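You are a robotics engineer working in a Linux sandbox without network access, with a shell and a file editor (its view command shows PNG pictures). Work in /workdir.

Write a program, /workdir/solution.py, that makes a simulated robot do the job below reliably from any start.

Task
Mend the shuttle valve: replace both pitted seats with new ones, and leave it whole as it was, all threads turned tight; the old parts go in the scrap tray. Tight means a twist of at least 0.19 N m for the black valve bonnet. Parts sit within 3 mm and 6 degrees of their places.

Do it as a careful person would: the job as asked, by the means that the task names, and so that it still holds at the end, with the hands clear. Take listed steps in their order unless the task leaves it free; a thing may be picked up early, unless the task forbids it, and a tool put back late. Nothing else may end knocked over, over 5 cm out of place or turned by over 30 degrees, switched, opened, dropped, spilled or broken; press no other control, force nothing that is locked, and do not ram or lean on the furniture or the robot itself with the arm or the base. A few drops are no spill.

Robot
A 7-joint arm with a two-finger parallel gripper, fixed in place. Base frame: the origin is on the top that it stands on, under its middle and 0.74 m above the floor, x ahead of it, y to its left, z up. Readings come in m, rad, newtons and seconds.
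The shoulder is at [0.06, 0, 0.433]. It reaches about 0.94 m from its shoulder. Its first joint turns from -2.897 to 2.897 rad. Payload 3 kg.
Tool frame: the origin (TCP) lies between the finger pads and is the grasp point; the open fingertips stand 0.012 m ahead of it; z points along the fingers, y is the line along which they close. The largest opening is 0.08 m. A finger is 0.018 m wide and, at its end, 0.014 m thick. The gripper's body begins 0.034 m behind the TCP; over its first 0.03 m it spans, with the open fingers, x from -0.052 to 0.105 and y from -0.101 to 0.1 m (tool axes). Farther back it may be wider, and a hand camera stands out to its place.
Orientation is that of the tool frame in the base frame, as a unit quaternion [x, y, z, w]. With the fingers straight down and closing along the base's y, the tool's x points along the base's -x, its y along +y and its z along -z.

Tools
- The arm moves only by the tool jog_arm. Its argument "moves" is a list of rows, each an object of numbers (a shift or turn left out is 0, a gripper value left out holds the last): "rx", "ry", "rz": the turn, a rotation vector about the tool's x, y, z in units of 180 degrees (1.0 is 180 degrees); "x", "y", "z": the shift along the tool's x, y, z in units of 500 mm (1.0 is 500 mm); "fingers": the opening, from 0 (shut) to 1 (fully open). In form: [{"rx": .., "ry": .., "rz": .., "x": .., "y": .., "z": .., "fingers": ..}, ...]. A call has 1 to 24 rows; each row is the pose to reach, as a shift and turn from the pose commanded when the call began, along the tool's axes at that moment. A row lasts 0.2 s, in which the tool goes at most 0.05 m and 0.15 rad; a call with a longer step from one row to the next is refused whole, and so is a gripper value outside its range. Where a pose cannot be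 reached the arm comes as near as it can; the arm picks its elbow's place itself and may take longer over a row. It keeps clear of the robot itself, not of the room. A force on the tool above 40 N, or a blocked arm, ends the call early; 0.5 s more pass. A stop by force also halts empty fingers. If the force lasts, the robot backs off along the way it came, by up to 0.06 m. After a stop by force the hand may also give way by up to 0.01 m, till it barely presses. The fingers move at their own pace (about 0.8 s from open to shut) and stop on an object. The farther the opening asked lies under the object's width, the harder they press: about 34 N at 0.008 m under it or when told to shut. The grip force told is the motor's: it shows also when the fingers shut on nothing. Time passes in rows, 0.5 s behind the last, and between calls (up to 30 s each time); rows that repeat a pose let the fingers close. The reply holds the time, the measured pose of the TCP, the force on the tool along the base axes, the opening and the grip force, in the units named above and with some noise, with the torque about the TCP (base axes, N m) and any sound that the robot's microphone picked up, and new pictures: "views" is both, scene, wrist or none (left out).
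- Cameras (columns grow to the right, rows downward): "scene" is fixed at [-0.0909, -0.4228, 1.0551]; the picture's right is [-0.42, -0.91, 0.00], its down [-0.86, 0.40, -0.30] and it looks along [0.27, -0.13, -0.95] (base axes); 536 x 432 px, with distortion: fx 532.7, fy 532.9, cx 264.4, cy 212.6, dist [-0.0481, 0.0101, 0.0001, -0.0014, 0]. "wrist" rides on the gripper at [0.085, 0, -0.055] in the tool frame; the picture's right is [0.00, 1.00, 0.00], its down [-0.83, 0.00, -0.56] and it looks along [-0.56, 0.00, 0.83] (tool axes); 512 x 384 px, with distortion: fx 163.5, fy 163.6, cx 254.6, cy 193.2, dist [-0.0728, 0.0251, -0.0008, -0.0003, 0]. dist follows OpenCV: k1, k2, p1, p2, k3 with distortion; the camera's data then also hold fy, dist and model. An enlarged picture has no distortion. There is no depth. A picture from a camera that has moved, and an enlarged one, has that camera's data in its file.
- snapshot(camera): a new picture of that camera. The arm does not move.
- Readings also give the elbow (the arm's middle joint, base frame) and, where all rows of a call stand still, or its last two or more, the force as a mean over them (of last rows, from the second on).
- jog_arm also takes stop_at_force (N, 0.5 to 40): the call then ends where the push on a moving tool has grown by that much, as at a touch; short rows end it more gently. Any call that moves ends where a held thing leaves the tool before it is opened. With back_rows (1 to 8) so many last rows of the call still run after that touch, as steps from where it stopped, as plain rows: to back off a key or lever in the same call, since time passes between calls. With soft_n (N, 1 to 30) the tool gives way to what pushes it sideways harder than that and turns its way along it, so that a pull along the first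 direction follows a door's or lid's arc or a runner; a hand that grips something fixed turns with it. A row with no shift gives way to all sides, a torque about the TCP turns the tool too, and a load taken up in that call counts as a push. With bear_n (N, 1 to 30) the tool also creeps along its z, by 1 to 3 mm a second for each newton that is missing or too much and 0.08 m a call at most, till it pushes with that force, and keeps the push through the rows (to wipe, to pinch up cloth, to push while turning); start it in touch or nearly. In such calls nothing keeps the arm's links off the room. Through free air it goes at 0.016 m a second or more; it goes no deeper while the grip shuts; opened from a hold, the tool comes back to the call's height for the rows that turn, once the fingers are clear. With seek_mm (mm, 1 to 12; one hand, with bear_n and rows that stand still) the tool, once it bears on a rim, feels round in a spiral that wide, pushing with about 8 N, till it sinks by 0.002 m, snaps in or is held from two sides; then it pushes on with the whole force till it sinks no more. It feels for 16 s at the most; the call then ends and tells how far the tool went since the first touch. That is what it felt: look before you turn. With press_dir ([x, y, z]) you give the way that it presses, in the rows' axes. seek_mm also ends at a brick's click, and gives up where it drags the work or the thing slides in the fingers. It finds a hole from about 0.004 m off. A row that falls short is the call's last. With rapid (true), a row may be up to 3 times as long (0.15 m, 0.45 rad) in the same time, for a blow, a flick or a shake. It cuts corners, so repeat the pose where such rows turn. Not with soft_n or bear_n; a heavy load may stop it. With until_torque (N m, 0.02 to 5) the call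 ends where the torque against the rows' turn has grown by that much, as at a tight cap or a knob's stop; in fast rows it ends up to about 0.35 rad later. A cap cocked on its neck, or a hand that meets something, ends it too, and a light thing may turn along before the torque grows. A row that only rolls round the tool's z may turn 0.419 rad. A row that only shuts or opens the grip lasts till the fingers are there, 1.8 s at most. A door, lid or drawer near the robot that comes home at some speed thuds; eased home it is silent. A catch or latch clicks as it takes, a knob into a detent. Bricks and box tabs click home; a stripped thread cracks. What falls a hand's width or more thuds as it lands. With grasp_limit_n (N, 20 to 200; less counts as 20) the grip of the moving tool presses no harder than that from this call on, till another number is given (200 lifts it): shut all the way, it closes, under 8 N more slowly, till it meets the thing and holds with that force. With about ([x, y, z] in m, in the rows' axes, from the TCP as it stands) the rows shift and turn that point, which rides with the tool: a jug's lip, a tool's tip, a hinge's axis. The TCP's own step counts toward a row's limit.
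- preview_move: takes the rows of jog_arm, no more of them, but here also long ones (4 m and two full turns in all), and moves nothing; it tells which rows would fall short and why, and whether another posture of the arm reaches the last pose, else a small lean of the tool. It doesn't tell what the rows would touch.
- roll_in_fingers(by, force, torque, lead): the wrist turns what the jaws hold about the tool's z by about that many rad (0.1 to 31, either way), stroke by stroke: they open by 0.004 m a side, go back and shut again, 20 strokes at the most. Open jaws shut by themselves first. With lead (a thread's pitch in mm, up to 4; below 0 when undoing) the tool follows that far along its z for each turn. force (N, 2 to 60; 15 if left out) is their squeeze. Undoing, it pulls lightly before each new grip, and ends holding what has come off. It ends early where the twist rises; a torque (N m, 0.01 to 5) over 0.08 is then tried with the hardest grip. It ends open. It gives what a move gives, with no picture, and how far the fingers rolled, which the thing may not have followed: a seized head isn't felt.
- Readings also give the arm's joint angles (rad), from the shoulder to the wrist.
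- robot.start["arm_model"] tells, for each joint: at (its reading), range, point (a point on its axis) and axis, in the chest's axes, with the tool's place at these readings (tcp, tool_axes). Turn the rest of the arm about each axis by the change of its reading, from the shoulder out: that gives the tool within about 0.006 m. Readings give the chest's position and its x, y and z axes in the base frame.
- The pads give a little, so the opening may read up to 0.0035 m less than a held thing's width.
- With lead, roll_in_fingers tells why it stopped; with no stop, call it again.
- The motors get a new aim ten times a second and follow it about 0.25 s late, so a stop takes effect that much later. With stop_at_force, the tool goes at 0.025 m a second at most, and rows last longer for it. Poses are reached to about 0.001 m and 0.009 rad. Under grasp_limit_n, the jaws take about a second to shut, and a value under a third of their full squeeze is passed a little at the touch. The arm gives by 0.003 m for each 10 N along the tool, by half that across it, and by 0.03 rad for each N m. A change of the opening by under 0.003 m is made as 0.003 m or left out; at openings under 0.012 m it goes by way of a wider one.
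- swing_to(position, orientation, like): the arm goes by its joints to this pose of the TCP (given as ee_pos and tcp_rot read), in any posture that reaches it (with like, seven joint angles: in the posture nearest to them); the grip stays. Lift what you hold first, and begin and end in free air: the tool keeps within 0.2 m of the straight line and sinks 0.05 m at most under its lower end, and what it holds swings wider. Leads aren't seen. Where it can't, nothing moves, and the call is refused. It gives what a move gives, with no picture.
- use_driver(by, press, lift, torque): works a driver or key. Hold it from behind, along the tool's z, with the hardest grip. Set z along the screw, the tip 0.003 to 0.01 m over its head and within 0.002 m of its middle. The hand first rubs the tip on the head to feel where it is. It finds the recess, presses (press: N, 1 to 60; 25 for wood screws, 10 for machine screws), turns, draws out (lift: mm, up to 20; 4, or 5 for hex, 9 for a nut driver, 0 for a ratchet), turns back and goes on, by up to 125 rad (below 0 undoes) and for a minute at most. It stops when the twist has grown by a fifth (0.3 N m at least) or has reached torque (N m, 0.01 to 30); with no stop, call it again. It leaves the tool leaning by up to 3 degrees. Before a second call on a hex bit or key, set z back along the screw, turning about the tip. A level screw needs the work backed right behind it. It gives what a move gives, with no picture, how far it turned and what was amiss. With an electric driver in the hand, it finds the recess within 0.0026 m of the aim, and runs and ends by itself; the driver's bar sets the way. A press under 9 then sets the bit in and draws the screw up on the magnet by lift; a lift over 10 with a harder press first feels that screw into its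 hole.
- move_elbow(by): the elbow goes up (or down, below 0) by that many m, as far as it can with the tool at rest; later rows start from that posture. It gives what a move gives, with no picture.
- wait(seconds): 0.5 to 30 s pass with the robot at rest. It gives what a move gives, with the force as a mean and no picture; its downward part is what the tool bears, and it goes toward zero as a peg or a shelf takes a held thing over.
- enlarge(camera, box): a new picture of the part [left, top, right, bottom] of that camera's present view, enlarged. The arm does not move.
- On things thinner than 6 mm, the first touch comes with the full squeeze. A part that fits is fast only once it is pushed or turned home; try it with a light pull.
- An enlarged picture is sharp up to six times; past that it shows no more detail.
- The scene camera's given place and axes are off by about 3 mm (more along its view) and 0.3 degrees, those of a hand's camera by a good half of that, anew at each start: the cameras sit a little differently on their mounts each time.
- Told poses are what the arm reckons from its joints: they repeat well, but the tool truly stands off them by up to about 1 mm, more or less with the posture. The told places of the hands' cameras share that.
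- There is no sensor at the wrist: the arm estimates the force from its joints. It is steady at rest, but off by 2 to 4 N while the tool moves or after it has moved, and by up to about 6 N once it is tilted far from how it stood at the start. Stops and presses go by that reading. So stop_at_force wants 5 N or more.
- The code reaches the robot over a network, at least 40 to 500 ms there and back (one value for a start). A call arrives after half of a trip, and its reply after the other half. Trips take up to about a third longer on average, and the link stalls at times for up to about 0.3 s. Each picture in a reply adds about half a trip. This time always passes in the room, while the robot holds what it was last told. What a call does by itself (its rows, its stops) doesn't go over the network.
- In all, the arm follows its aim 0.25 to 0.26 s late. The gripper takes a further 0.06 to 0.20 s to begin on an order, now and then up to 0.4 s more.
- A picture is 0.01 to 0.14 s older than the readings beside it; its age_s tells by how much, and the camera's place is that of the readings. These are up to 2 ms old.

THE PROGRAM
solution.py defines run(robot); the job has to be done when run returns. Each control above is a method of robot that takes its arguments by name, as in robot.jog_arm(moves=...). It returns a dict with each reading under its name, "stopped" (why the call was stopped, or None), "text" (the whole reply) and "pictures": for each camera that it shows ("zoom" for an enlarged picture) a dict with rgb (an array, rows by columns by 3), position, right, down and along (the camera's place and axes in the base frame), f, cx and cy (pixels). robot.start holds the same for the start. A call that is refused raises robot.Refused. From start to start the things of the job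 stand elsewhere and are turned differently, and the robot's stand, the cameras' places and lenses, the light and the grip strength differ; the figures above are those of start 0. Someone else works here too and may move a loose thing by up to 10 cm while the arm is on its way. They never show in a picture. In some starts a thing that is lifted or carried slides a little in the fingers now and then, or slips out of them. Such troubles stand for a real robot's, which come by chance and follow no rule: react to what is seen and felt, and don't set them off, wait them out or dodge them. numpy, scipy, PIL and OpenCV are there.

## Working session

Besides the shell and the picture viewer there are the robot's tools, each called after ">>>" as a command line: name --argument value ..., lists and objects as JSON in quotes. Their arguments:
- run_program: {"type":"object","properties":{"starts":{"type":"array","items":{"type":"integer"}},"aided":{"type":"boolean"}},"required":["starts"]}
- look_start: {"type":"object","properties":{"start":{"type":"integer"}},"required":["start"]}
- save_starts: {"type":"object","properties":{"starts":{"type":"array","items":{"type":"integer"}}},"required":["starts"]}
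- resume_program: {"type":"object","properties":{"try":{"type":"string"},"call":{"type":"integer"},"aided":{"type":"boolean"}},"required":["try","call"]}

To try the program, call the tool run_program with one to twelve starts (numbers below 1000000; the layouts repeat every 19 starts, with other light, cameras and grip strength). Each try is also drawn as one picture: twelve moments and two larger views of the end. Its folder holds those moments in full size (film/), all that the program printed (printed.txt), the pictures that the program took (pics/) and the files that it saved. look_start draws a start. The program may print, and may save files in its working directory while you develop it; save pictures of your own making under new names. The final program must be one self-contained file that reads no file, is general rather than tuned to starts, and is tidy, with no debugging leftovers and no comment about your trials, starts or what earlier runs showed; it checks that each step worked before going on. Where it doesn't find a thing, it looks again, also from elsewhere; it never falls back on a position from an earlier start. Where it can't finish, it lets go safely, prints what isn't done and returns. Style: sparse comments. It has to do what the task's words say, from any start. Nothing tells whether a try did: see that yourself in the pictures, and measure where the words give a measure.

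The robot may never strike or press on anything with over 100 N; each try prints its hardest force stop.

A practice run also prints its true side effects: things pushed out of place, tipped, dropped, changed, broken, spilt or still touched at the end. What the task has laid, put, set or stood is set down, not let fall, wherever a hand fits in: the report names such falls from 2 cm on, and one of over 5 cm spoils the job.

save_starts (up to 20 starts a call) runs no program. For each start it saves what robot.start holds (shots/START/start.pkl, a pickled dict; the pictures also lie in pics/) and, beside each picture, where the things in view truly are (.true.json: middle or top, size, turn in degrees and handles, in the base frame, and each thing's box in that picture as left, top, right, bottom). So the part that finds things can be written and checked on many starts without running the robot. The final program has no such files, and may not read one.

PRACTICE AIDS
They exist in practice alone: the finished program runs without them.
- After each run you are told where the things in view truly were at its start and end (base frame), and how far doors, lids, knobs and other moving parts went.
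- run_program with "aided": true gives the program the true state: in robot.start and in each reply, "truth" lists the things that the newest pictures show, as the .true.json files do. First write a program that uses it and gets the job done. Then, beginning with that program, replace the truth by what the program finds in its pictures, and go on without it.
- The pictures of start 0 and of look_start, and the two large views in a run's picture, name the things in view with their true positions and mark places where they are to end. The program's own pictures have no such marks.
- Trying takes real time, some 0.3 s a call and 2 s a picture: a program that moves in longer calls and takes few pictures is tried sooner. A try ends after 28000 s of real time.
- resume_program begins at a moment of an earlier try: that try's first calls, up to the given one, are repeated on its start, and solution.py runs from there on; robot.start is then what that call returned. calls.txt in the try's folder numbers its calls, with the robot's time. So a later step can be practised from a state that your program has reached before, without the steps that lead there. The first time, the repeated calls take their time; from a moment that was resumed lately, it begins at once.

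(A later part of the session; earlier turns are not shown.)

```bash
cd /workdir && ls && wc -l src/*.py && cat build.sh
```

```text
build.sh
cal.pkl
dev.py
fits.py
layouts.pkl
layouts.py
mont.py
pics
runs
shots
solution.py
src
src_ctx2
start0
survey.pkl
t1.py
t_cal.py
t_cal2.py
t_glob.py
t_leaf.py
t_pad.py
t_plan.py
t_prof.py
t_prof2.py
t_tray.py
t_why.py
tools.py
tr.sh
trace.txt
v
x1.py
xlib.py
   75 src/a_head.py
   99 src/b_kin.py
  238 src/c_arm.py
  253 src/d_pic.py
   28 src/e_parts.py
   98 src/f_cue.py
   84 src/f_eye.py
  235 src/g_bench.py
  457 src/h_job.py
   58 src/x_aided.py
   66 src/x_collect.py
   24 src/x_dbg.py
   17 src/x_probe.py
   33 src/x_run.py
 1765 total
#!/bin/bash
# build.sh aided | debug | final
cd /workdir
case $1 in
 inject) L="src/[a-w]_*.py src/x_dbg.py src/x_run.py src/x_inject.py";;
 debug) L="src/[a-w]_*.py src/x_dbg.py src/x_run.py";;
 final) L="src/[a-w]_*.py";;
esac
python - $L <<'P'
import sys
open('solution.py','w').write('\n\n\n'.join(open(f).read().strip('\n') for f in sys.argv[1:])+'\n')
P
python -c "import solution"
```

```bash
cd /workdir && cat src/a_head.py src/b_kin.py src/c_arm.py
```

```text
"""Mend the shuttle valve: open it, swap both seats, close it and turn it tight."""
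import collections
import contextlib
import itertools
import math

import cv2
import numpy as np
from scipy import ndimage
from scipy.spatial import ConvexHull
from scipy.spatial.transform import Rotation

UP = np.array([0.0, 0.0, 1.0])
TIP = 0.012
FULL_OPEN = 0.08
CARRY_HEIGHT = 0.11
YAWS = np.radians(np.arange(0, 360, 10))


class Trouble(Exception):
    """A step did not work."""


class Lost(Trouble):
    """The held part has left the fingers."""

    def __init__(self, where):
        super().__init__("a part slipped out of the fingers")
        self.where = where


def wrap(angle):
    return (angle + math.pi) % math.tau - math.pi


def unit(v):
    return v / np.maximum(np.linalg.norm(v, axis=-1, keepdims=True), 1e-12)


def rot_z(angle):
    angle = np.asarray(angle, float)
    m = np.zeros(angle.shape + (3, 3))
    m[..., 0, 0] = m[..., 1, 1] = np.cos(angle)
    m[..., 1, 0] = np.sin(angle)
    m[..., 0, 1] = -m[..., 1, 0]
    m[..., 2, 2] = 1
    return m


def rot_y(angle):
    return rot_z(angle)[..., [1, 2, 0], :][..., [1, 2, 0]]


def tool_axes(yaw, lean=0.0):
    """Fingers down, the camera's side towards yaw; a positive lean raises that side."""
    return rot_z(yaw + math.pi) @ rot_y(math.pi + lean)


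def grid(*axes):
    return np.stack(np.meshgrid(*axes, indexing="ij"), -1).reshape(-1, len(axes))


def ring(radius, z, count=24):
    a = np.arange(count) * math.tau / count
    return np.stack([radius * np.cos(a), radius * np.sin(a), np.full(count, z)], -1)


def flat(point, z=0.0):
    return np.array([point[0], point[1], z])


def apart(a, b):
    return np.linalg.norm(np.asarray(a)[..., :2] - np.asarray(b)[..., :2], axis=-1)


class Kinematics:
    """The arm as a chain of turns about z, y, z, y, z, y, z."""

    def __init__(self, start):
        model = start["arm_model"]
        points = np.array(model["point"] + [model["tcp"]]) + start["chest position"]
        frames = self.frames(np.array(model["at"]))
        self.shoulder = points[0]
        self.links = [f.T @ d for f, d in zip(frames, np.diff(points, axis=0))]
        self.low, self.high = np.array(model["range"]).T

    @staticmethod
    def frames(q):
        turns = [(rot_y if i % 2 else rot_z)(q[..., i]) for i in range(7)]
        return list(itertools.accumulate(turns, np.matmul))

    def forward(self, q):
        """The places of the joints and of the TCP, and the joints' frames."""
        frames = self.frames(q)
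        steps = [f @ link for f, link in zip(frames, self.links)]
        return list(itertools.accumulate(steps, initial=self.shoulder + 0 * steps[0])), frames

    def margin(self, q):
        return np.minimum(q - self.low, self.high - q).min(-1)

    def azimuth(self, point):
        return math.atan2(point[1] - self.shoulder[1], point[0] - self.shoulder[0])

    def swivel(self, q):
        """How far the elbow leans out of the upright plane through shoulder and wrist."""
        places, _ = self.forward(q)
        line, elbow = unit(places[5] - self.shoulder), places[3] - self.shoulder
        return math.asin(min(abs(unit(np.cross(UP, line)) @ unit(elbow - line * (line @ elbow))), 1))

    def inverse(self, position, axes, q7, near=None):
        """The joint angles for a pose with the last joint at q7, or None."""
        upper, fore = self.links[1] + self.links[2], self.links[3]
        hand = axes @ rot_z(-q7)
        reach = position - hand @ (self.links[5] + self.links[6]) - self.shoulder
        a, b = np.linalg.norm(upper), np.linalg.norm(fore)
        bend = (reach @ reach - a * a - b * b) / (2 * a * b)
        if abs(bend) > 0.985:
            return None
        q4 = math.acos(bend) + math.atan2(upper[0], upper[2]) - math.atan2(fore[0], fore[2])
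        along = (rot_y(-q4) @ upper + fore)[2]
        x, y, z = hand.T @ reach
        if abs(along) >= math.hypot(x, z):
            return None
        swing = math.acos(along / math.hypot(x, z))
        q6 = wrap(-swing - math.atan2(x, z))
        q5 = math.atan2(y, math.hypot(x, z) * math.sin(swing))
        m = hand @ rot_y(-q6) @ rot_z(-q5) @ rot_y(-q4)
        q1, q2, q3 = math.atan2(m[1, 2], m[0, 2]), math.acos(min(m[2, 2], 1)), math.atan2(m[2, 1], -m[2, 0])
        options = [(q1, q2, q3), (wrap(q1 + math.pi), -q2, wrap(q3 + math.pi))]
        if q2 < 0.02:
            q1 = self.azimuth(position) if near is None else near[0]
            options = [(q1, 0.0, wrap(math.atan2(m[1, 0], m[0, 0]) - q1))]
        options = [np.array([*o, q4, q5, q6, q7]) for o in options]
        options = [q for q in options if self.margin(q) > 0.02]
        key = (lambda q: abs(q[2])) if near is None else (lambda q: np.abs(q - near).sum())
        return min(options, key=key, default=None)


class Solid:
    """A convex obstacle, given by its bounding planes in a frame that stands on the bench."""

    def __init__(self, origin, yaw, planes):
        planes = np.array(planes, float)
        self.normals = planes[:, :3] @ rot_z(yaw).T
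        self.offsets = planes[:, 3] + self.normals @ flat(origin)

    @classmethod
    def box(cls, origin, yaw, xs, ys, top, extra=()):
        sides = [(-1, 0, 0, -xs[0]), (1, 0, 0, xs[1]), (0, -1, 0, -ys[0]), (0, 1, 0, ys[1])]
        return cls(origin, yaw, [*sides, (0, 0, 1, top), *extra])

    @classmethod
    def post(cls, origin, radius, top):
        return cls(origin, 0.0, [(*n, radius) for n in ring(1, 0, 8)] + [(0, 0, 1, top)])

    @classmethod
    def level(cls, top):
        return cls((0, 0), 0.0, [(0, 0, 1, top)])

    def distance(self, points):
        return (points @ self.normals.T - self.offsets).max(-1)


def hand_shape(opening):
    """Points on the gripper in the tool frame, each with the room that it needs."""
    side = opening / 2
    fingers = [(x, s * (side + y), z, 0.001) for x in (-0.009, 0.009) for s in (-1, 1)
               for y, z in ((0, TIP), (0.014, TIP), (0.018, -0.01), (0.03, -0.032))]
    body = grid((-0.052, -0.024, 0.004, 0.034), np.linspace(-0.101, 0.101, 11), (-0.034, -0.11), (0.003,))
    camera = grid((0.058, 0.082, 0.105), (-0.028, 0, 0.028), (-0.034, -0.085), (0.005,))
    wrist = [(0, 0, z, 0.065) for z in (-0.13, -0.19, -0.25)]
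    return np.vstack([fingers, body, camera, wrist])


class Stance:
    """A way to hold the hand over a place: its yaw, lean and last joint."""

    def __init__(self, yaw, lean, q7):
        self.yaw, self.lean, self.q7 = yaw, lean, q7
        self.axes = tool_axes(yaw, lean)

    def turned(self, angle):
        return Stance(self.yaw + angle, self.lean, self.q7 - angle)


class Arm:
    """Moves the hand, and keeps it and the arm off the known obstacles."""

    def __init__(self, robot):
        self.robot = robot
        self.reading = robot.start
        self.kin = Kinematics(robot.start)
        self.aim, self.aim_axes = self.position, self.axes
        self.opening = self.width = self.gap
        self.load = None
        self.room = {
            "bench": Solid.level(0.0),
            "stand": Solid.box((0, 0), 0.0, (-0.2, 0.152), (-0.138, 0.223), 0.1),
            "mast": Solid.post((-0.16, 0.17), 0.035, 2.0),
        }

    @property
    def position(self):
        return np.array(self.reading["ee_pos"], float)

    @property
    def axes(self):
        return Rotation.from_quat(self.reading["tcp_rot"]).as_matrix()

    @property
    def yaw(self):
        return math.atan2(*self.axes[1::-1, 0])

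    @property
    def joints(self):
        return np.array(self.reading["joint angles"], float)

    @property
    def gap(self):
        return self.reading["finger_gap"]

    @property
    def held(self):
        """The load's pose in the room."""
        return self.load.moved(self.position, self.axes)

    def hold(self, pose):
        self.load = pose.moved(-self.position).moved(0.0, self.axes.T)

    def grips(self, width):
        self.width = width
        return -0.004 < self.gap - width < 0.0075

    def call(self, tool, **arguments):
        self.reading = getattr(self.robot, tool)(**arguments)
        return self.reading

    def check_load(self):
        if self.load is None:
            return
        if self.reading["stopped"]:
            self.call("wait", seconds=0.5)
        if not self.grips(self.width):
            where, self.load = self.held.middle, None
            raise Lost(where)

    def shape(self):
        if self.load is None:
            return hand_shape(self.opening)
        outline = self.load.outline()
        return np.vstack([hand_shape(self.gap), np.c_[outline, np.zeros(len(outline))]])

    def distances(self, postures, shape, ignore=()):
        """The free distance, by posture, point of the shape or the forearm, and obstacle."""
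        places, frames = self.kin.forward(np.asarray(postures))
        hand = places[7][:, None] + shape[:, :3] @ frames[6].transpose(0, 2, 1)
        elbow, wrist, across = places[3], places[5], frames[4][..., 1]
        links = [elbow + t * (wrist - elbow) + s * across for t in (0, 0.3, 0.55, 0.8, 1) for s in (-0.05, 0, 0.05)]
        points = np.concatenate([hand, np.stack(links, 1)], 1)
        radii = np.r_[shape[:, 3], np.full(len(links), 0.068)]
        solids = [solid for name, solid in self.room.items() if name not in ignore]
        return np.stack([solid.distance(points) - radii for solid in solids], -1)

    def strain(self, postures, shape, ignore):
        """How awkward these postures are; infinite where they touch something."""
        free = self.distances(postures, shape, ignore).min(0)
        swivel = self.kin.swivel(postures[0])
        if free.min() <= 0 or swivel > 0.6:
            return math.inf
        comfort = np.where(shape[:, 3] < 0.002, 0.008, 0.035)
        comfort = np.r_[comfort, np.full(len(free) - len(shape), 0.035)]
        tight = max(1 - (free[:, 1:].min(1) / comfort).min(), 0)
        limits = max(1 - self.kin.margin(postures).min() / 0.2, 0)
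        stretched = max(0.9 - postures[:, 3].min(), 0)
        wound = max(np.abs(postures[:, 6] + 0.8).max() - 1.5, 0)
        return 8 * tight ** 2 + 5 * limits ** 2 + 20 * stretched + 2 * wound ** 2 + 4 * swivel

    def stances(self, points, shape, yaws=YAWS, leans=(0.0,), ignore=(), turns=(0.0,)):
        """Cost and stance, best first, of the ways to reach all points(axes), also when turned."""
        found = []
        for lean, swivels in itertools.product(leans, ((0.0,), (-0.25, 0.25, -0.5, 0.5), (-0.75, 0.75))):
            price = 20 * abs(lean - leans[0])
            if found and min(cost for cost, _ in found) < price + 1:
                continue
            for yaw, swivel in itertools.product(yaws, swivels):
                places = points(tool_axes(yaw, lean))
                stance = Stance(yaw, lean, wrap(self.kin.azimuth(places[0]) - yaw + math.pi + swivel + 0.8) - 0.8)
                postures = []
                for place, turned in itertools.product(places, map(stance.turned, turns)):
                    postures.append(self.kin.inverse(place, turned.axes, turned.q7, postures[-1] if postures else None))
                    if postures[-1] is None:
                        break
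                else:
                    cost = price + self.strain(np.array(postures), shape, ignore) + 0.1 * abs(stance.q7 - self.joints[6])
                    found += [(cost, stance)] if cost < math.inf else []
        return sorted(found, key=lambda item: item[0])

    def stance(self, points, shape, **options):
        found = self.stances(points, shape, **options)
        if not found:
            raise Trouble("the hand cannot get there")
        return found[0][1]

    def raised(self, posture, z):
        """A like posture with the hand at least that high."""
        places, frames = self.kin.forward(posture)
        outward = unit(flat(places[7] - self.kin.shoulder))
        for shift in (0, 0.04, -0.04, 0.08, -0.08, 0.12, 0.17) if places[7][2] < z - 0.02 else ():
            via = self.kin.inverse(flat(places[7], z) + shift * outward, frames[6], posture[6], posture)
            if via is not None and self.kin.margin(via) > 0.06:
                return via
        return posture

    def route(self, goal):
        """Postures that lead to the goal by straight joint moves, clear of the room."""
        start, shape = self.joints, self.shape()
        ends = self.distances([start, goal], shape).min((0, 1))

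        def clear(a, b, room):
            wanted = np.minimum(ends - 0.005, room)
            wanted[0] = min(ends[0] - 0.02, CARRY_HEIGHT - 0.01)
            path = np.linspace(a, b, 3 + int(np.abs(b - a).max() / 0.04))
            return (self.distances(path, shape).min((0, 1)) >= wanted).all()

        for room, z in itertools.product((0.035, 0.02, 0.01), (0.0, 0.2, 0.25, 0.3, 0.36, 0.42)):
            a, b = self.raised(start, z), self.raised(goal, z)
            low_a, low_b = self.raised(start, z / 2 + 0.06), self.raised(goal, z / 2 + 0.06)
            for vias in ([a], [b], [a, b], [low_a, a, b, low_b]) if z else ([],):
                legs = [start, *vias, goal]
                if all(clear(p, q, room) for p, q in zip(legs, legs[1:])):
                    pieces = [np.linspace(p, q, 2 + int(np.abs(q - p)[:6].max() / 1.1))[1:]
                              for p, q in zip(legs, legs[1:]) if np.abs(q - p).max() > 1e-6]
                    return np.vstack(pieces or [goal])
        raise Trouble("there is no clear way for the arm")

    def travel(self, position, stance):
        goal = self.kin.inverse(position, stance.axes, stance.q7)
        if goal is None:
            raise Trouble("the place is out of reach")
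        route = self.route(goal)
        for posture in route[:-1]:
            places, frames = self.kin.forward(posture)
            self.swing(places[7], frames[6], posture)
        self.swing(position, stance.axes, goal)
        self.call("wait", seconds=0.5)
        self.check_load()

    def swing(self, position, axes, posture):
        try:
            self.call("swing_to", position=position.tolist(), like=posture.tolist(),
                      orientation=Rotation.from_matrix(axes).as_quat().tolist())
        except self.robot.Refused:
            for between in np.linspace(self.joints, posture, 5)[1:-1]:
                places, frames = self.kin.forward(between)
                self.glide(places[7], frames[6])
            self.glide(position, axes)
            return
        arrived = not self.reading["stopped"] and np.linalg.norm(self.position - position) < 0.005
        self.aim, self.aim_axes = (position, axes) if arrived else (self.position, self.axes)
        self.check_load()
        if not arrived:
            raise Trouble("the arm was held up on its way")

    def play(self, path, **options):
        """Run rows of (position, axes, opening); tells whether they ran without a stop."""
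        rows = []
        for position, axes, opening in path:
            shift = self.aim_axes.T @ (position - self.aim) / 0.5
            spin = Rotation.from_matrix(self.aim_axes.T @ axes).as_rotvec() / math.pi
            values = np.round(np.r_[shift, spin, opening / FULL_OPEN], 7).tolist()
            rows.append(dict(zip(("x", "y", "z", "rx", "ry", "rz", "fingers"), values)))
        origin, way = self.aim, unit(path[-1][0] - self.aim)
        reading = self.call("jog_arm", moves=rows, **options)
        stop, short = reading["stopped"], "out of reach" in reading["text"]
        self.aim, self.aim_axes, self.opening = path[-1]
        if stop and "row's line" in stop:
            self.aim = origin + way * (way @ (self.position - origin))
        elif stop or short:
            self.aim, self.aim_axes = self.position, self.axes
        self.check_load()
        if short:
            raise Trouble("the arm cannot follow")
        return not stop

    def move(self, position=None, axes=None, step=0.025, turn=0.14, rest=0, **options):
        """Go straight to a pose; tells whether it got there without a stop."""
        position = self.aim if position is None else position
        shift = position - self.aim
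        spin = Rotation.from_matrix((self.aim_axes if axes is None else axes) @ self.aim_axes.T).as_rotvec()
        count = max(1, math.ceil(np.linalg.norm(shift) / step), math.ceil(np.linalg.norm(spin) / turn))
        shares = np.r_[np.arange(1, count + 1) / count, np.ones(rest)]
        path = [(self.aim + s * shift, Rotation.from_rotvec(s * spin).as_matrix() @ self.aim_axes, self.opening)
                for s in shares]
        return all(self.play(path[i:i + 24], **options) for i in range(0, len(path), 24))

    def glide(self, position=None, axes=None, **options):
        if not self.move(position, axes, **options):
            raise Trouble("the hand has met something")

    def feel(self, position, force=6, **options):
        """Creep to a place; tells whether it was reached. A stop counts only if it comes again at once."""
        while not self.move(position, stop_at_force=force, **options):
            stopped_at = self.position
            self.glide(self.aim - 0.003 * unit(position - self.aim))
            if self.move(position, step=0.002, stop_at_force=force):
                return True
            if np.linalg.norm(self.position - stopped_at) < 0.002:
                return False
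        return True

    def fingers(self, opening, **options):
        self.play([(self.aim, self.aim_axes, opening)], **options)
```

```bash
cd /workdir && cat src/h_job.py
```

```text
# Where a part goes: the place of its foot, the height of the rim that it passes, and what shows the line to it.
Socket = collections.namedtuple("Socket", "foot rim guide")


# A planned grasp: the part's pose and the grip on it, the stance, the fingertips' lowest height and their opening.
Grasp = collections.namedtuple("Grasp", "pose grip stance floor opening")


def grip_point(pose, grip, axes, floor):
    """Where the TCP goes for that grip, the fingertips clear of the floor and the palm clear of the part."""
    reach = TIP * abs(axes[2, 2]) + 0.009 * abs(axes[2, 0])
    point = pose.at(grip.height if pose.askew else grip.height + reach - TIP)
    point = flat(point, max(point[2], floor + reach + 0.0015))
    return point + axes[:, 2] * min(((pose.outline() - point) @ axes[:, 2]).min() + 0.03, 0)


def above(point, floor):
    """The point, raised till what rests on that floor hangs clear of the things about."""
    return point + max(CARRY_HEIGHT - floor, 0.065) * UP


class Hand:
    """Picks, carries and sets down."""

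    def __init__(self, arm, bench):
        self.arm, self.bench, self.holding = arm, bench, None

    def best_grasp(self, thing, options, lifts=(0.0,)):
        """The best grasp among the options (pose, grip, yaw, leans), as low and as wide open as there is room for."""
        for lift, play in [(0.0, 0.02)] + [(lift, 0.008) for lift in lifts]:
            found = []
            for pose, grip, yaw, leans in options:
                across, floor = rot_z(yaw)[:, 1], pose.base[2] + lift
                width = np.ptp(pose.outline() @ across) if pose.askew else grip.width

                def points(axes):
                    point = grip_point(pose, grip, axes, floor)
                    return [point, above(point, floor)]

                for cost, stance in self.arm.stances(points, hand_shape(width + play), [yaw], leans, [thing.name])[:1]:
                    found.append((cost + 20 * abs(leans[0]) * (not pose.askew), Grasp(pose, grip, stance, floor, width + play)))
            if found:
                return min(found, key=lambda item: item[0])[1]
        return None

    def upright_grasp(self, thing, grip):
        yaws = thing.pose.yaw + YAWS[::6] if thing.part is BONNET else YAWS
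        options = ([(thing.pose, grip, yaw, leans) for yaw in yaws] for leans in ((0,), (-0.15, 0.15, 0.3), (0.45, -0.3, 0.6)))
        return next(filter(None, (self.best_grasp(thing, option, (0.0, 0.008)) for option in options)), None)

    def raising_grasp(self, thing, pose):
        """A grasp with the hand leaning along a fallen part, so that it can turn the part upright."""
        ends = (pose, pose.flipped()) if pose.tilt > 1.3 and pose.part is not BONNET else (pose,)
        options = [(end, RAISING_GRIPS[pose.part], end.yaw + math.pi, min(end.tilt, 0.74) - np.array([0, 0.06, 0.12]))
                   for end in ends]
        return self.best_grasp(thing, options)

    def clearing_grasp(self, thing):
        """Any grasp of a fallen part: by its flanks or its ends, and askew if need be, as the jaws square it up."""
        pose, part = thing.pose, thing.part
        grips = [(Grip(RAISING_GRIPS[part].width, part.height / 2), side) for side in (0, math.pi)]
        if pose.tilt > 1.3 and part is not BONNET:
            grips += [(Grip(part.height, part.height / 2), side) for side in (-math.pi / 2, math.pi / 2)]
        lifts = np.array([0, 0.35, 0.65, 0.95]) * min(part.radius, 0.012)
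        for skews, leans in itertools.product(((0,), (-0.25, 0.25), (-0.5, 0.5)), ((0, 0.2, -0.2), (0.4, -0.36, 0.6, 0.75))):
            options = [(pose, grip, pose.yaw + side + skew, leans) for grip, side in grips for skew in skews]
            grasp = self.best_grasp(thing, options, lifts)
            if grasp:
                return grasp
        return None

    def any_grasp(self, thing, grip):
        return self.clearing_grasp(thing) if thing.pose.askew else self.upright_grasp(thing, grip)

    def pick(self, thing, grasp):
        """Grip the thing and lift it; tells whether it was there to be gripped."""
        arm, bench = self.arm, self.bench
        if not grasp:
            raise Trouble(f"the hand cannot get at the {thing.name}")
        pose, grip, stance, floor, opening = grasp
        hover, top = above(grip_point(pose, grip, stance.axes, floor), floor), pose.peak
        arm.fingers(max(opening, grip.width + 0.02))
        arm.travel(hover, stance)
        pose = bench.sight(pose, 0.015)
        if pose:
            arm.glide(flat(grip_point(pose, grip, stance.axes, floor), top + 0.03))
            pose = bench.sight(pose)
        if pose:
            axes = stance.turned(wrap(pose.yaw - grasp.pose.yaw) * (pose.askew or thing.part is BONNET)).axes
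            point = grip_point(pose, grip, axes, floor)
            arm.opening = opening
            arm.glide(flat(point, top + 0.02), axes)
            goal = arm.aim + flat(point - arm.position, point[2] - arm.aim[2])
            if arm.feel(goal, step=0.003) or arm.position[2] < goal[2] + 0.002:
                arm.fingers(0.0)
                if arm.grips(grip.width):
                    self.lift(thing, pose.turned(math.remainder(arm.yaw - pose.yaw, math.pi / 2) * pose.askew))
                    return True
                arm.fingers(opening)
        arm.glide(flat(arm.aim, hover[2]))
        bench.note(thing, None)
        return False

    def lift(self, thing, pose):
        arm = self.arm
        across = arm.axes[:, 1]
        pose = pose.flipped() if pose.axis @ arm.axes[:, 2] > 0 and pose.part is not BONNET else pose
        arm.hold(pose.moved(across * (across @ (arm.position - pose.middle))))
        self.holding = thing
        self.bench.note(thing, None)
        clear = above(arm.aim, pose.base[2])
        if not arm.feel(arm.aim + 0.015 * UP, force=12):
            raise Trouble(f"the {thing.name} is stuck")
        arm.glide(clear, step=0.012)

    def hand_place(self, point, axes):
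        """Where the TCP is when the load, held with these axes, rests on that point."""
        return point - self.arm.load.moved(0.0, axes).base

    def ways_to_put(self, point, leans, **options):
        def points(axes):
            place = self.hand_place(point, axes)
            return [place, above(place, point[2])]

        return self.arm.stances(points, hand_shape(self.arm.width + 0.014), leans=leans, **options)

    def upright_lean(self):
        x, _, z = self.arm.load.axis
        lean = math.atan2(x, -z)
        return lean if abs(lean) > 0.015 else 0.0

    def carry(self, point, stance):
        self.arm.travel(above(self.hand_place(point, stance.axes), point[2]), stance)

    def bottom(self):
        held = self.arm.held
        return held.foot if held.tilt < 0.06 else held.base

    def lower(self, point, rim, slack=0.0025):
        """Bring the load down past the rim's height onto that point; tells whether it got there."""
        arm = self.arm
        arm.glide(arm.aim + flat(point, rim + 0.008) - self.bottom(), step=0.012)
        goal = arm.aim + point - self.bottom()
        if arm.feel(goal + 0.0025 * UP, step=0.002):
            arm.move(goal - 0.0003 * UP, step=0.0007, stop_at_force=6)
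        return self.bottom()[2] < point[2] + slack

    def let_go(self, thing, point):
        """Open, rise, and look whether the thing rests on that point."""
        arm, held = self.arm, self.arm.held
        pose = resting(thing.part, point, held.yaw, math.pi / 2 if held.lying else 0.0)
        arm.load, thing.last = None, point
        arm.fingers(arm.width + 0.014)
        arm.glide(flat(arm.aim, max(pose.peak + 0.035, arm.aim[2] + 0.02)), step=0.012)
        self.bench.note(thing, self.bench.sight(pose, 0.012 if held.askew else 0.008))
        arm.glide(above(flat(arm.aim, pose.peak), point[2]))

    def ways_aside(self, thing, point):
        """Stances that stand the load on that point or, failing that, lay it there ready for raising."""
        upright = math.pi / 2 if abs(self.arm.load.axis[1]) > 0.7 else self.upright_lean()
        if abs(upright) < 0.39:
            return self.ways_to_put(point, [upright])
        if thing.part is SEAT and abs(upright) < 0.98:
            leans = [math.copysign(lean, upright) for lean in (0.39, 0.33, 0.27) if abs(upright) - lean < 0.62]
            return self.ways_to_put(point, leans)
        level = np.clip(upright - math.copysign(math.pi / 2, upright), -0.36, 0.7)

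        def handy(stance):
            lying = resting(thing.part, point, self.arm.load.moved(0.0, stance.axes).yaw, math.pi / 2)
            return self.raising_grasp(thing, lying)

        return itertools.islice((way for way in self.ways_to_put(point, [level]) if handy(way[1])), 1)

    def set_aside(self, thing):
        """Put the held thing on a free spot of the bench."""
        for point in self.bench.free_spots():
            for _, stance in itertools.islice(self.ways_aside(thing, point), 1):
                self.carry(point, stance)
                if self.bench.is_bare(point):
                    self.bench.look_at_load()
                    if self.lower(point, 0.012):
                        return self.let_go(thing, point)
                    self.arm.glide(above(self.arm.aim, self.bottom()[2]))
        raise Trouble(f"there is no free place for the {thing.name}")

    def insert(self, thing, socket):
        """Put the held thing upright into or onto its socket."""
        arm, bench = self.arm, self.bench
        foot, misses = socket.foot, 0
        for _ in range(6):
            ways = self.ways_to_put(foot, [self.upright_lean()], ignore=bench.stacked(foot))
            if not ways:
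                raise Trouble(f"the {thing.name} cannot be brought to its place")
            self.carry(foot, ways[4 * misses % len(ways)][1])
            arm.glide(arm.aim + flat(foot, socket.rim + 0.03) - arm.held.foot)
            bench.look_at_load()
            if arm.held.tilt < 0.035:
                seen = bench.sight(socket.guide, 0.006)
                if seen and self.lower(flat(seen.foot, foot[2]), socket.rim, 0.004):
                    return self.let_go(thing, flat(seen.foot, foot[2]))
                misses += 1
            arm.glide(above(arm.aim, self.bottom()[2]), step=0.012)
        raise Trouble(f"the {thing.name} would not go into its place")

    def tray_spot(self):
        """The handiest free point of the tray's floor, in the tray's frame, and the stance for it."""
        tray, shoulder, options = self.bench.tray, self.arm.kin.shoulder, []
        taken = [thing.pose.middle for thing in self.bench.things if thing.pose]
        spots = [p for p in grid(span(0.048, 0.012), span(0.028, 0.014), [TRAY_FLOOR])
                 if apart(taken, tray.world(p)).min() > 0.028]

        def awkwardness(spot):
            radius = apart(tray.world(spot), shoulder)
            return abs(radius - np.clip(radius, 0.4, 0.65)) + 0.5 * abs(spot[1]) + abs(abs(spot[0]) - 0.03) / 4

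        for spot in sorted(spots, key=awkwardness):
            found = self.ways_to_put(tray.world(spot), (0, 0.15, -0.15, 0.3, 0.45, 0.6, 0.75), yaws=tray.yaw + YAWS[::3])
            options += [(cost, spot, stance) for cost, stance in found[:1]]
            if len(options) > 5 or (options and options[-1][0] < 2):
                break
        if not options:
            raise Trouble("there is no room in the tray")
        return min(options, key=lambda option: option[0])[1:]

    def discard(self, thing):
        """Set the held thing down in the tray."""
        bench = self.bench
        for _ in range(5):
            (spot, stance), planned = self.tray_spot(), bench.tray
            self.carry(planned.world(spot), stance)
            here = self.arm.aim
            bench.look_at_load()
            bench.find_tray()
            if apart(bench.tray.outline(), planned.outline()).max() < 0.006 and np.allclose(here, self.arm.aim):
                point = bench.tray.world(spot)
                if self.lower(point, bench.tray.peak, 0.004):
                    return self.let_go(thing, point)
                self.arm.glide(above(self.arm.aim, self.bottom()[2]))
        raise Trouble(f"the {thing.name} cannot be put in the tray")

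    def withdraw(self):
        """Put down what is held, open the fingers and lift the hand clear."""
        arm = self.arm
        with contextlib.suppress(Trouble):
            if arm.load and arm.feel(above(arm.aim, self.bottom()[2]), force=12):
                self.set_aside(self.holding)
        with contextlib.suppress(Trouble):
            if arm.load:
                arm.move(arm.aim - self.bottom()[2] * UP, step=0.002, stop_at_force=6)
        arm.load = None
        with contextlib.suppress(Trouble):
            if arm.opening < arm.gap - 0.002:
                arm.fingers(min(arm.gap + 0.014, FULL_OPEN), grasp_limit_n=200)
            arm.feel(flat(arm.aim, max(arm.aim[2], 0.2)), force=12)


class Spanner:
    """Turns the bonnet by its flats, stroke by stroke."""

    def __init__(self, arm, bench):
        self.arm, self.bench = arm, bench

    def reach(self, side):
        """Lower the open fingers round the flats, at that end of a stroke; tells whether the bonnet was there."""
        arm, bench = self.arm, self.bench
        pose = bench.bonnet.pose
        point = pose.at(BONNET_HEX.height)
        middle = arm.stance(lambda axes: [point, point + 0.08 * UP], hand_shape(0.056), yaws=pose.yaw + YAWS[::6],
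                            turns=(0, -1.3, 1.3), ignore=bench.stacked(point))
        stance = middle.turned(side * STROKE / 2)
        arm.fingers(0.056)
        arm.travel(pose.top + 0.06 * UP, stance)
        for reach in (0.012, 0.004):
            pose = bench.sight(pose, reach)
            bench.note(bench.bonnet, pose)
            if not pose:
                return False
            arm.glide(pose.top + 0.025 * UP, stance.turned(math.remainder(pose.yaw - stance.yaw, math.pi / 3)).axes)
        if not arm.feel(pose.at(BONNET_HEX.height), step=0.003):
            raise Trouble("the fingers do not pass the bonnet")
        return True

    def turn(self, angle, follow):
        arm = self.arm
        arm.glide(arm.aim + follow * angle / math.tau * PITCH * UP, rot_z(angle) @ arm.aim_axes)

    def grip(self, after_turning=0.0, **options):
        arm = self.arm
        turns = np.linspace(0, after_turning, 7) if after_turning else []
        path = [(arm.aim, rot_z(turn) @ arm.aim_axes, 0.054) for turn in (*turns, after_turning)]
        if not arm.play(path + [(*path[-1][:2], 0.0)], **options) or not arm.grips(BONNET_HEX.width):
            raise Trouble("the fingers do not hold the bonnet")

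    def unscrew(self):
        """Turn the bonnet till it comes away at a light pull; gives its pose in the fingers."""
        arm = self.arm
        self.grip()
        for count in range(STROKES + 9):
            self.turn(STROKE, count < STROKES)
            if count >= STROKES:
                rest = arm.aim
                if arm.move(rest + 0.008 * UP, step=0.001, stop_at_force=10):
                    return Pose(BONNET, arm.position - BONNET_HEX.height * UP, rot_z(arm.yaw))
                arm.glide(rest)
            self.grip(-STROKE)
        raise Trouble("the bonnet does not come off")

    def screw_down(self):
        """Turn till the flats wedge the jaws apart, which takes well over the twist asked."""
        arm = self.arm
        self.grip(grasp_limit_n=20)
        flats = arm.gap
        strokes = min((self.bench.bonnet.pose.foot[2] - BODY_TOP) / PITCH * math.tau / STROKE, STROKES)
        for count in range(STROKES + 9):
            pieces = 1 if count < strokes - 2 else 14
            for _ in range(pieces):
                self.turn(-STROKE / pieces, count < strokes)
                if arm.gap > flats + 0.0012:
                    return
            self.grip(STROKE)
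        raise Trouble("the bonnet does not get tight")


# A goal: what it is, a test whether it is met, and a step towards it.
Goal = collections.namedtuple("Goal", "words met step")


class Job:
    def __init__(self, robot):
        self.arm = Arm(robot)
        self.bench = Bench(self.arm, Eyes(robot, self.arm))
        self.hand, self.spanner = Hand(self.arm, self.bench), Spanner(self.arm, self.bench)
        self.task, self.tight = "finding the things", False

    def achieve(self, goals):
        """Work at the first goal that is not met, finding lost things again, till all are met."""
        bench, troubles = self.bench, collections.Counter()
        for _ in range(12 * len(goals)):
            try:
                for thing in bench.things:
                    if not thing.pose:
                        bench.search(thing)
                goal = next((goal for goal in goals if not goal.met()), None)
                if not goal:
                    return
                self.task = goal.words
                goal.step()
            except Lost as lost:
                self.hand.holding.last = flat(lost.where)
                self.hand.withdraw()
                bench.review(lost.where)
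            except Trouble:
                troubles[self.task] += 1
                if troubles[self.task] > 2:
                    raise
                self.hand.withdraw()
                bench.review(bench.neck.foot)
        raise Trouble("the parts do not stay in their places")

    def off_valve(self, thing):
        return apart(thing.pose.middle, self.bench.neck.foot) > 0.09

    def on_valve(self, thing, z):
        return not thing.pose.askew and np.linalg.norm(thing.pose.foot - flat(self.bench.neck.foot, z)) < 0.004

    def clear_away(self, thing, grip):
        if self.hand.pick(thing, self.hand.any_grasp(thing, grip)):
            self.hand.set_aside(thing)

    def bonnet_off(self):
        bench, bonnet = self.bench, self.bench.bonnet

        def step():
            if apart(bonnet.pose.middle, bench.neck.foot) > 0.015 or bonnet.pose.askew:
                self.clear_away(bonnet, BONNET_HEX)
            elif self.spanner.reach(-1):
                bench.note_valve(bench.body.moved(flat(bonnet.pose.foot - bench.body.foot)))
                self.hand.lift(bonnet, self.spanner.unscrew())
                self.hand.set_aside(bonnet)

        return Goal("taking the bonnet off", lambda: self.off_valve(bonnet), step)

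    def shuttle_out(self):
        shuttle, holder = self.bench.shuttle, self.bench.holder

        def step():
            if shuttle.pose.askew:
                self.clear_away(shuttle, SHUTTLE_PIN)
            elif self.hand.pick(shuttle, self.hand.upright_grasp(shuttle, SHUTTLE_PIN)):
                self.hand.insert(shuttle, Socket(holder.at(HOLDER_FLOOR), holder.peak, holder))

        return Goal("taking the shuttle out", lambda: self.off_valve(shuttle), step)

    def scrapped(self, seat):
        def step():
            in_neck = seat.pose.base[2] < self.bench.neck.peak and apart(seat.pose.middle, self.bench.neck.foot) < 0.006
            if self.hand.pick(seat, self.hand.any_grasp(seat, SEAT_TOP if in_neck else SEAT_MIDDLE)):
                self.hand.discard(seat)

        return Goal(f"putting the {seat.name} in the tray", lambda: self.bench.in_tray(seat.pose), step)

    def fitted(self, thing, grip, z, under=None):
        hand, neck = self.hand, self.bench.neck

        def step():
            raising = thing.pose.askew and hand.raising_grasp(thing, thing.pose)
            direct = not thing.pose.askew or (raising and thing.part is not SEAT)
            if not hand.pick(thing, raising or hand.any_grasp(thing, grip)):
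                return
            if direct:
                base = under.pose if under else neck
                hand.insert(thing, Socket(flat(neck.foot, z), base.peak, neck if thing.part is BONNET else base))
            else:
                hand.set_aside(thing)

        return Goal(f"fitting the {thing.name}", lambda: self.on_valve(thing, z), step)

    def tightened(self):
        arm, bench = self.arm, self.bench

        def step():
            if not self.spanner.reach(1):
                return
            loose = bench.bonnet.pose
            self.spanner.screw_down()
            shut = Pose(BONNET, flat(loose.foot, BODY_TOP), rot_z(arm.yaw))
            arm.fingers(0.056, grasp_limit_n=200)
            arm.glide(arm.aim + 0.055 * UP)
            bench.note(bench.bonnet, bench.sight(shut))
            self.tight = bench.bonnet.pose is not None and bench.bonnet.pose.foot[2] < BODY_TOP + 0.002
            arm.glide(arm.aim + 0.05 * UP)

        return Goal("turning the bonnet tight", lambda: self.tight, step)

    def mend(self):
        bench = self.bench
        bench.survey()
        (old_lower, old_upper), (lower, upper) = bench.old, bench.new
        self.achieve([self.bonnet_off(), self.scrapped(old_upper), self.shuttle_out(), self.scrapped(old_lower)])
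        self.achieve([self.fitted(lower, SEAT_TOP, LOWER_SEAT_FOOT),
                      self.fitted(bench.shuttle, SHUTTLE_PIN, SHUTTLE_FOOT, lower),
                      self.fitted(upper, SEAT_MIDDLE, UPPER_SEAT_FOOT, bench.shuttle),
                      self.fitted(bench.bonnet, BONNET_HEX, LOOSE_BONNET_FOOT, upper)])
        self.achieve([self.tightened()])
        bench.review(bench.tray.foot)
        self.achieve([self.scrapped(old_upper), self.scrapped(old_lower)])


def run(robot):
    job = Job(robot)
    try:
        job.mend()
        print("The valve is mended.")
    except (Trouble, robot.Refused) as trouble:
        print(f"Not done, from {job.task} on: {trouble}.")
        with contextlib.suppress(robot.Refused):
            job.hand.withdraw()
```

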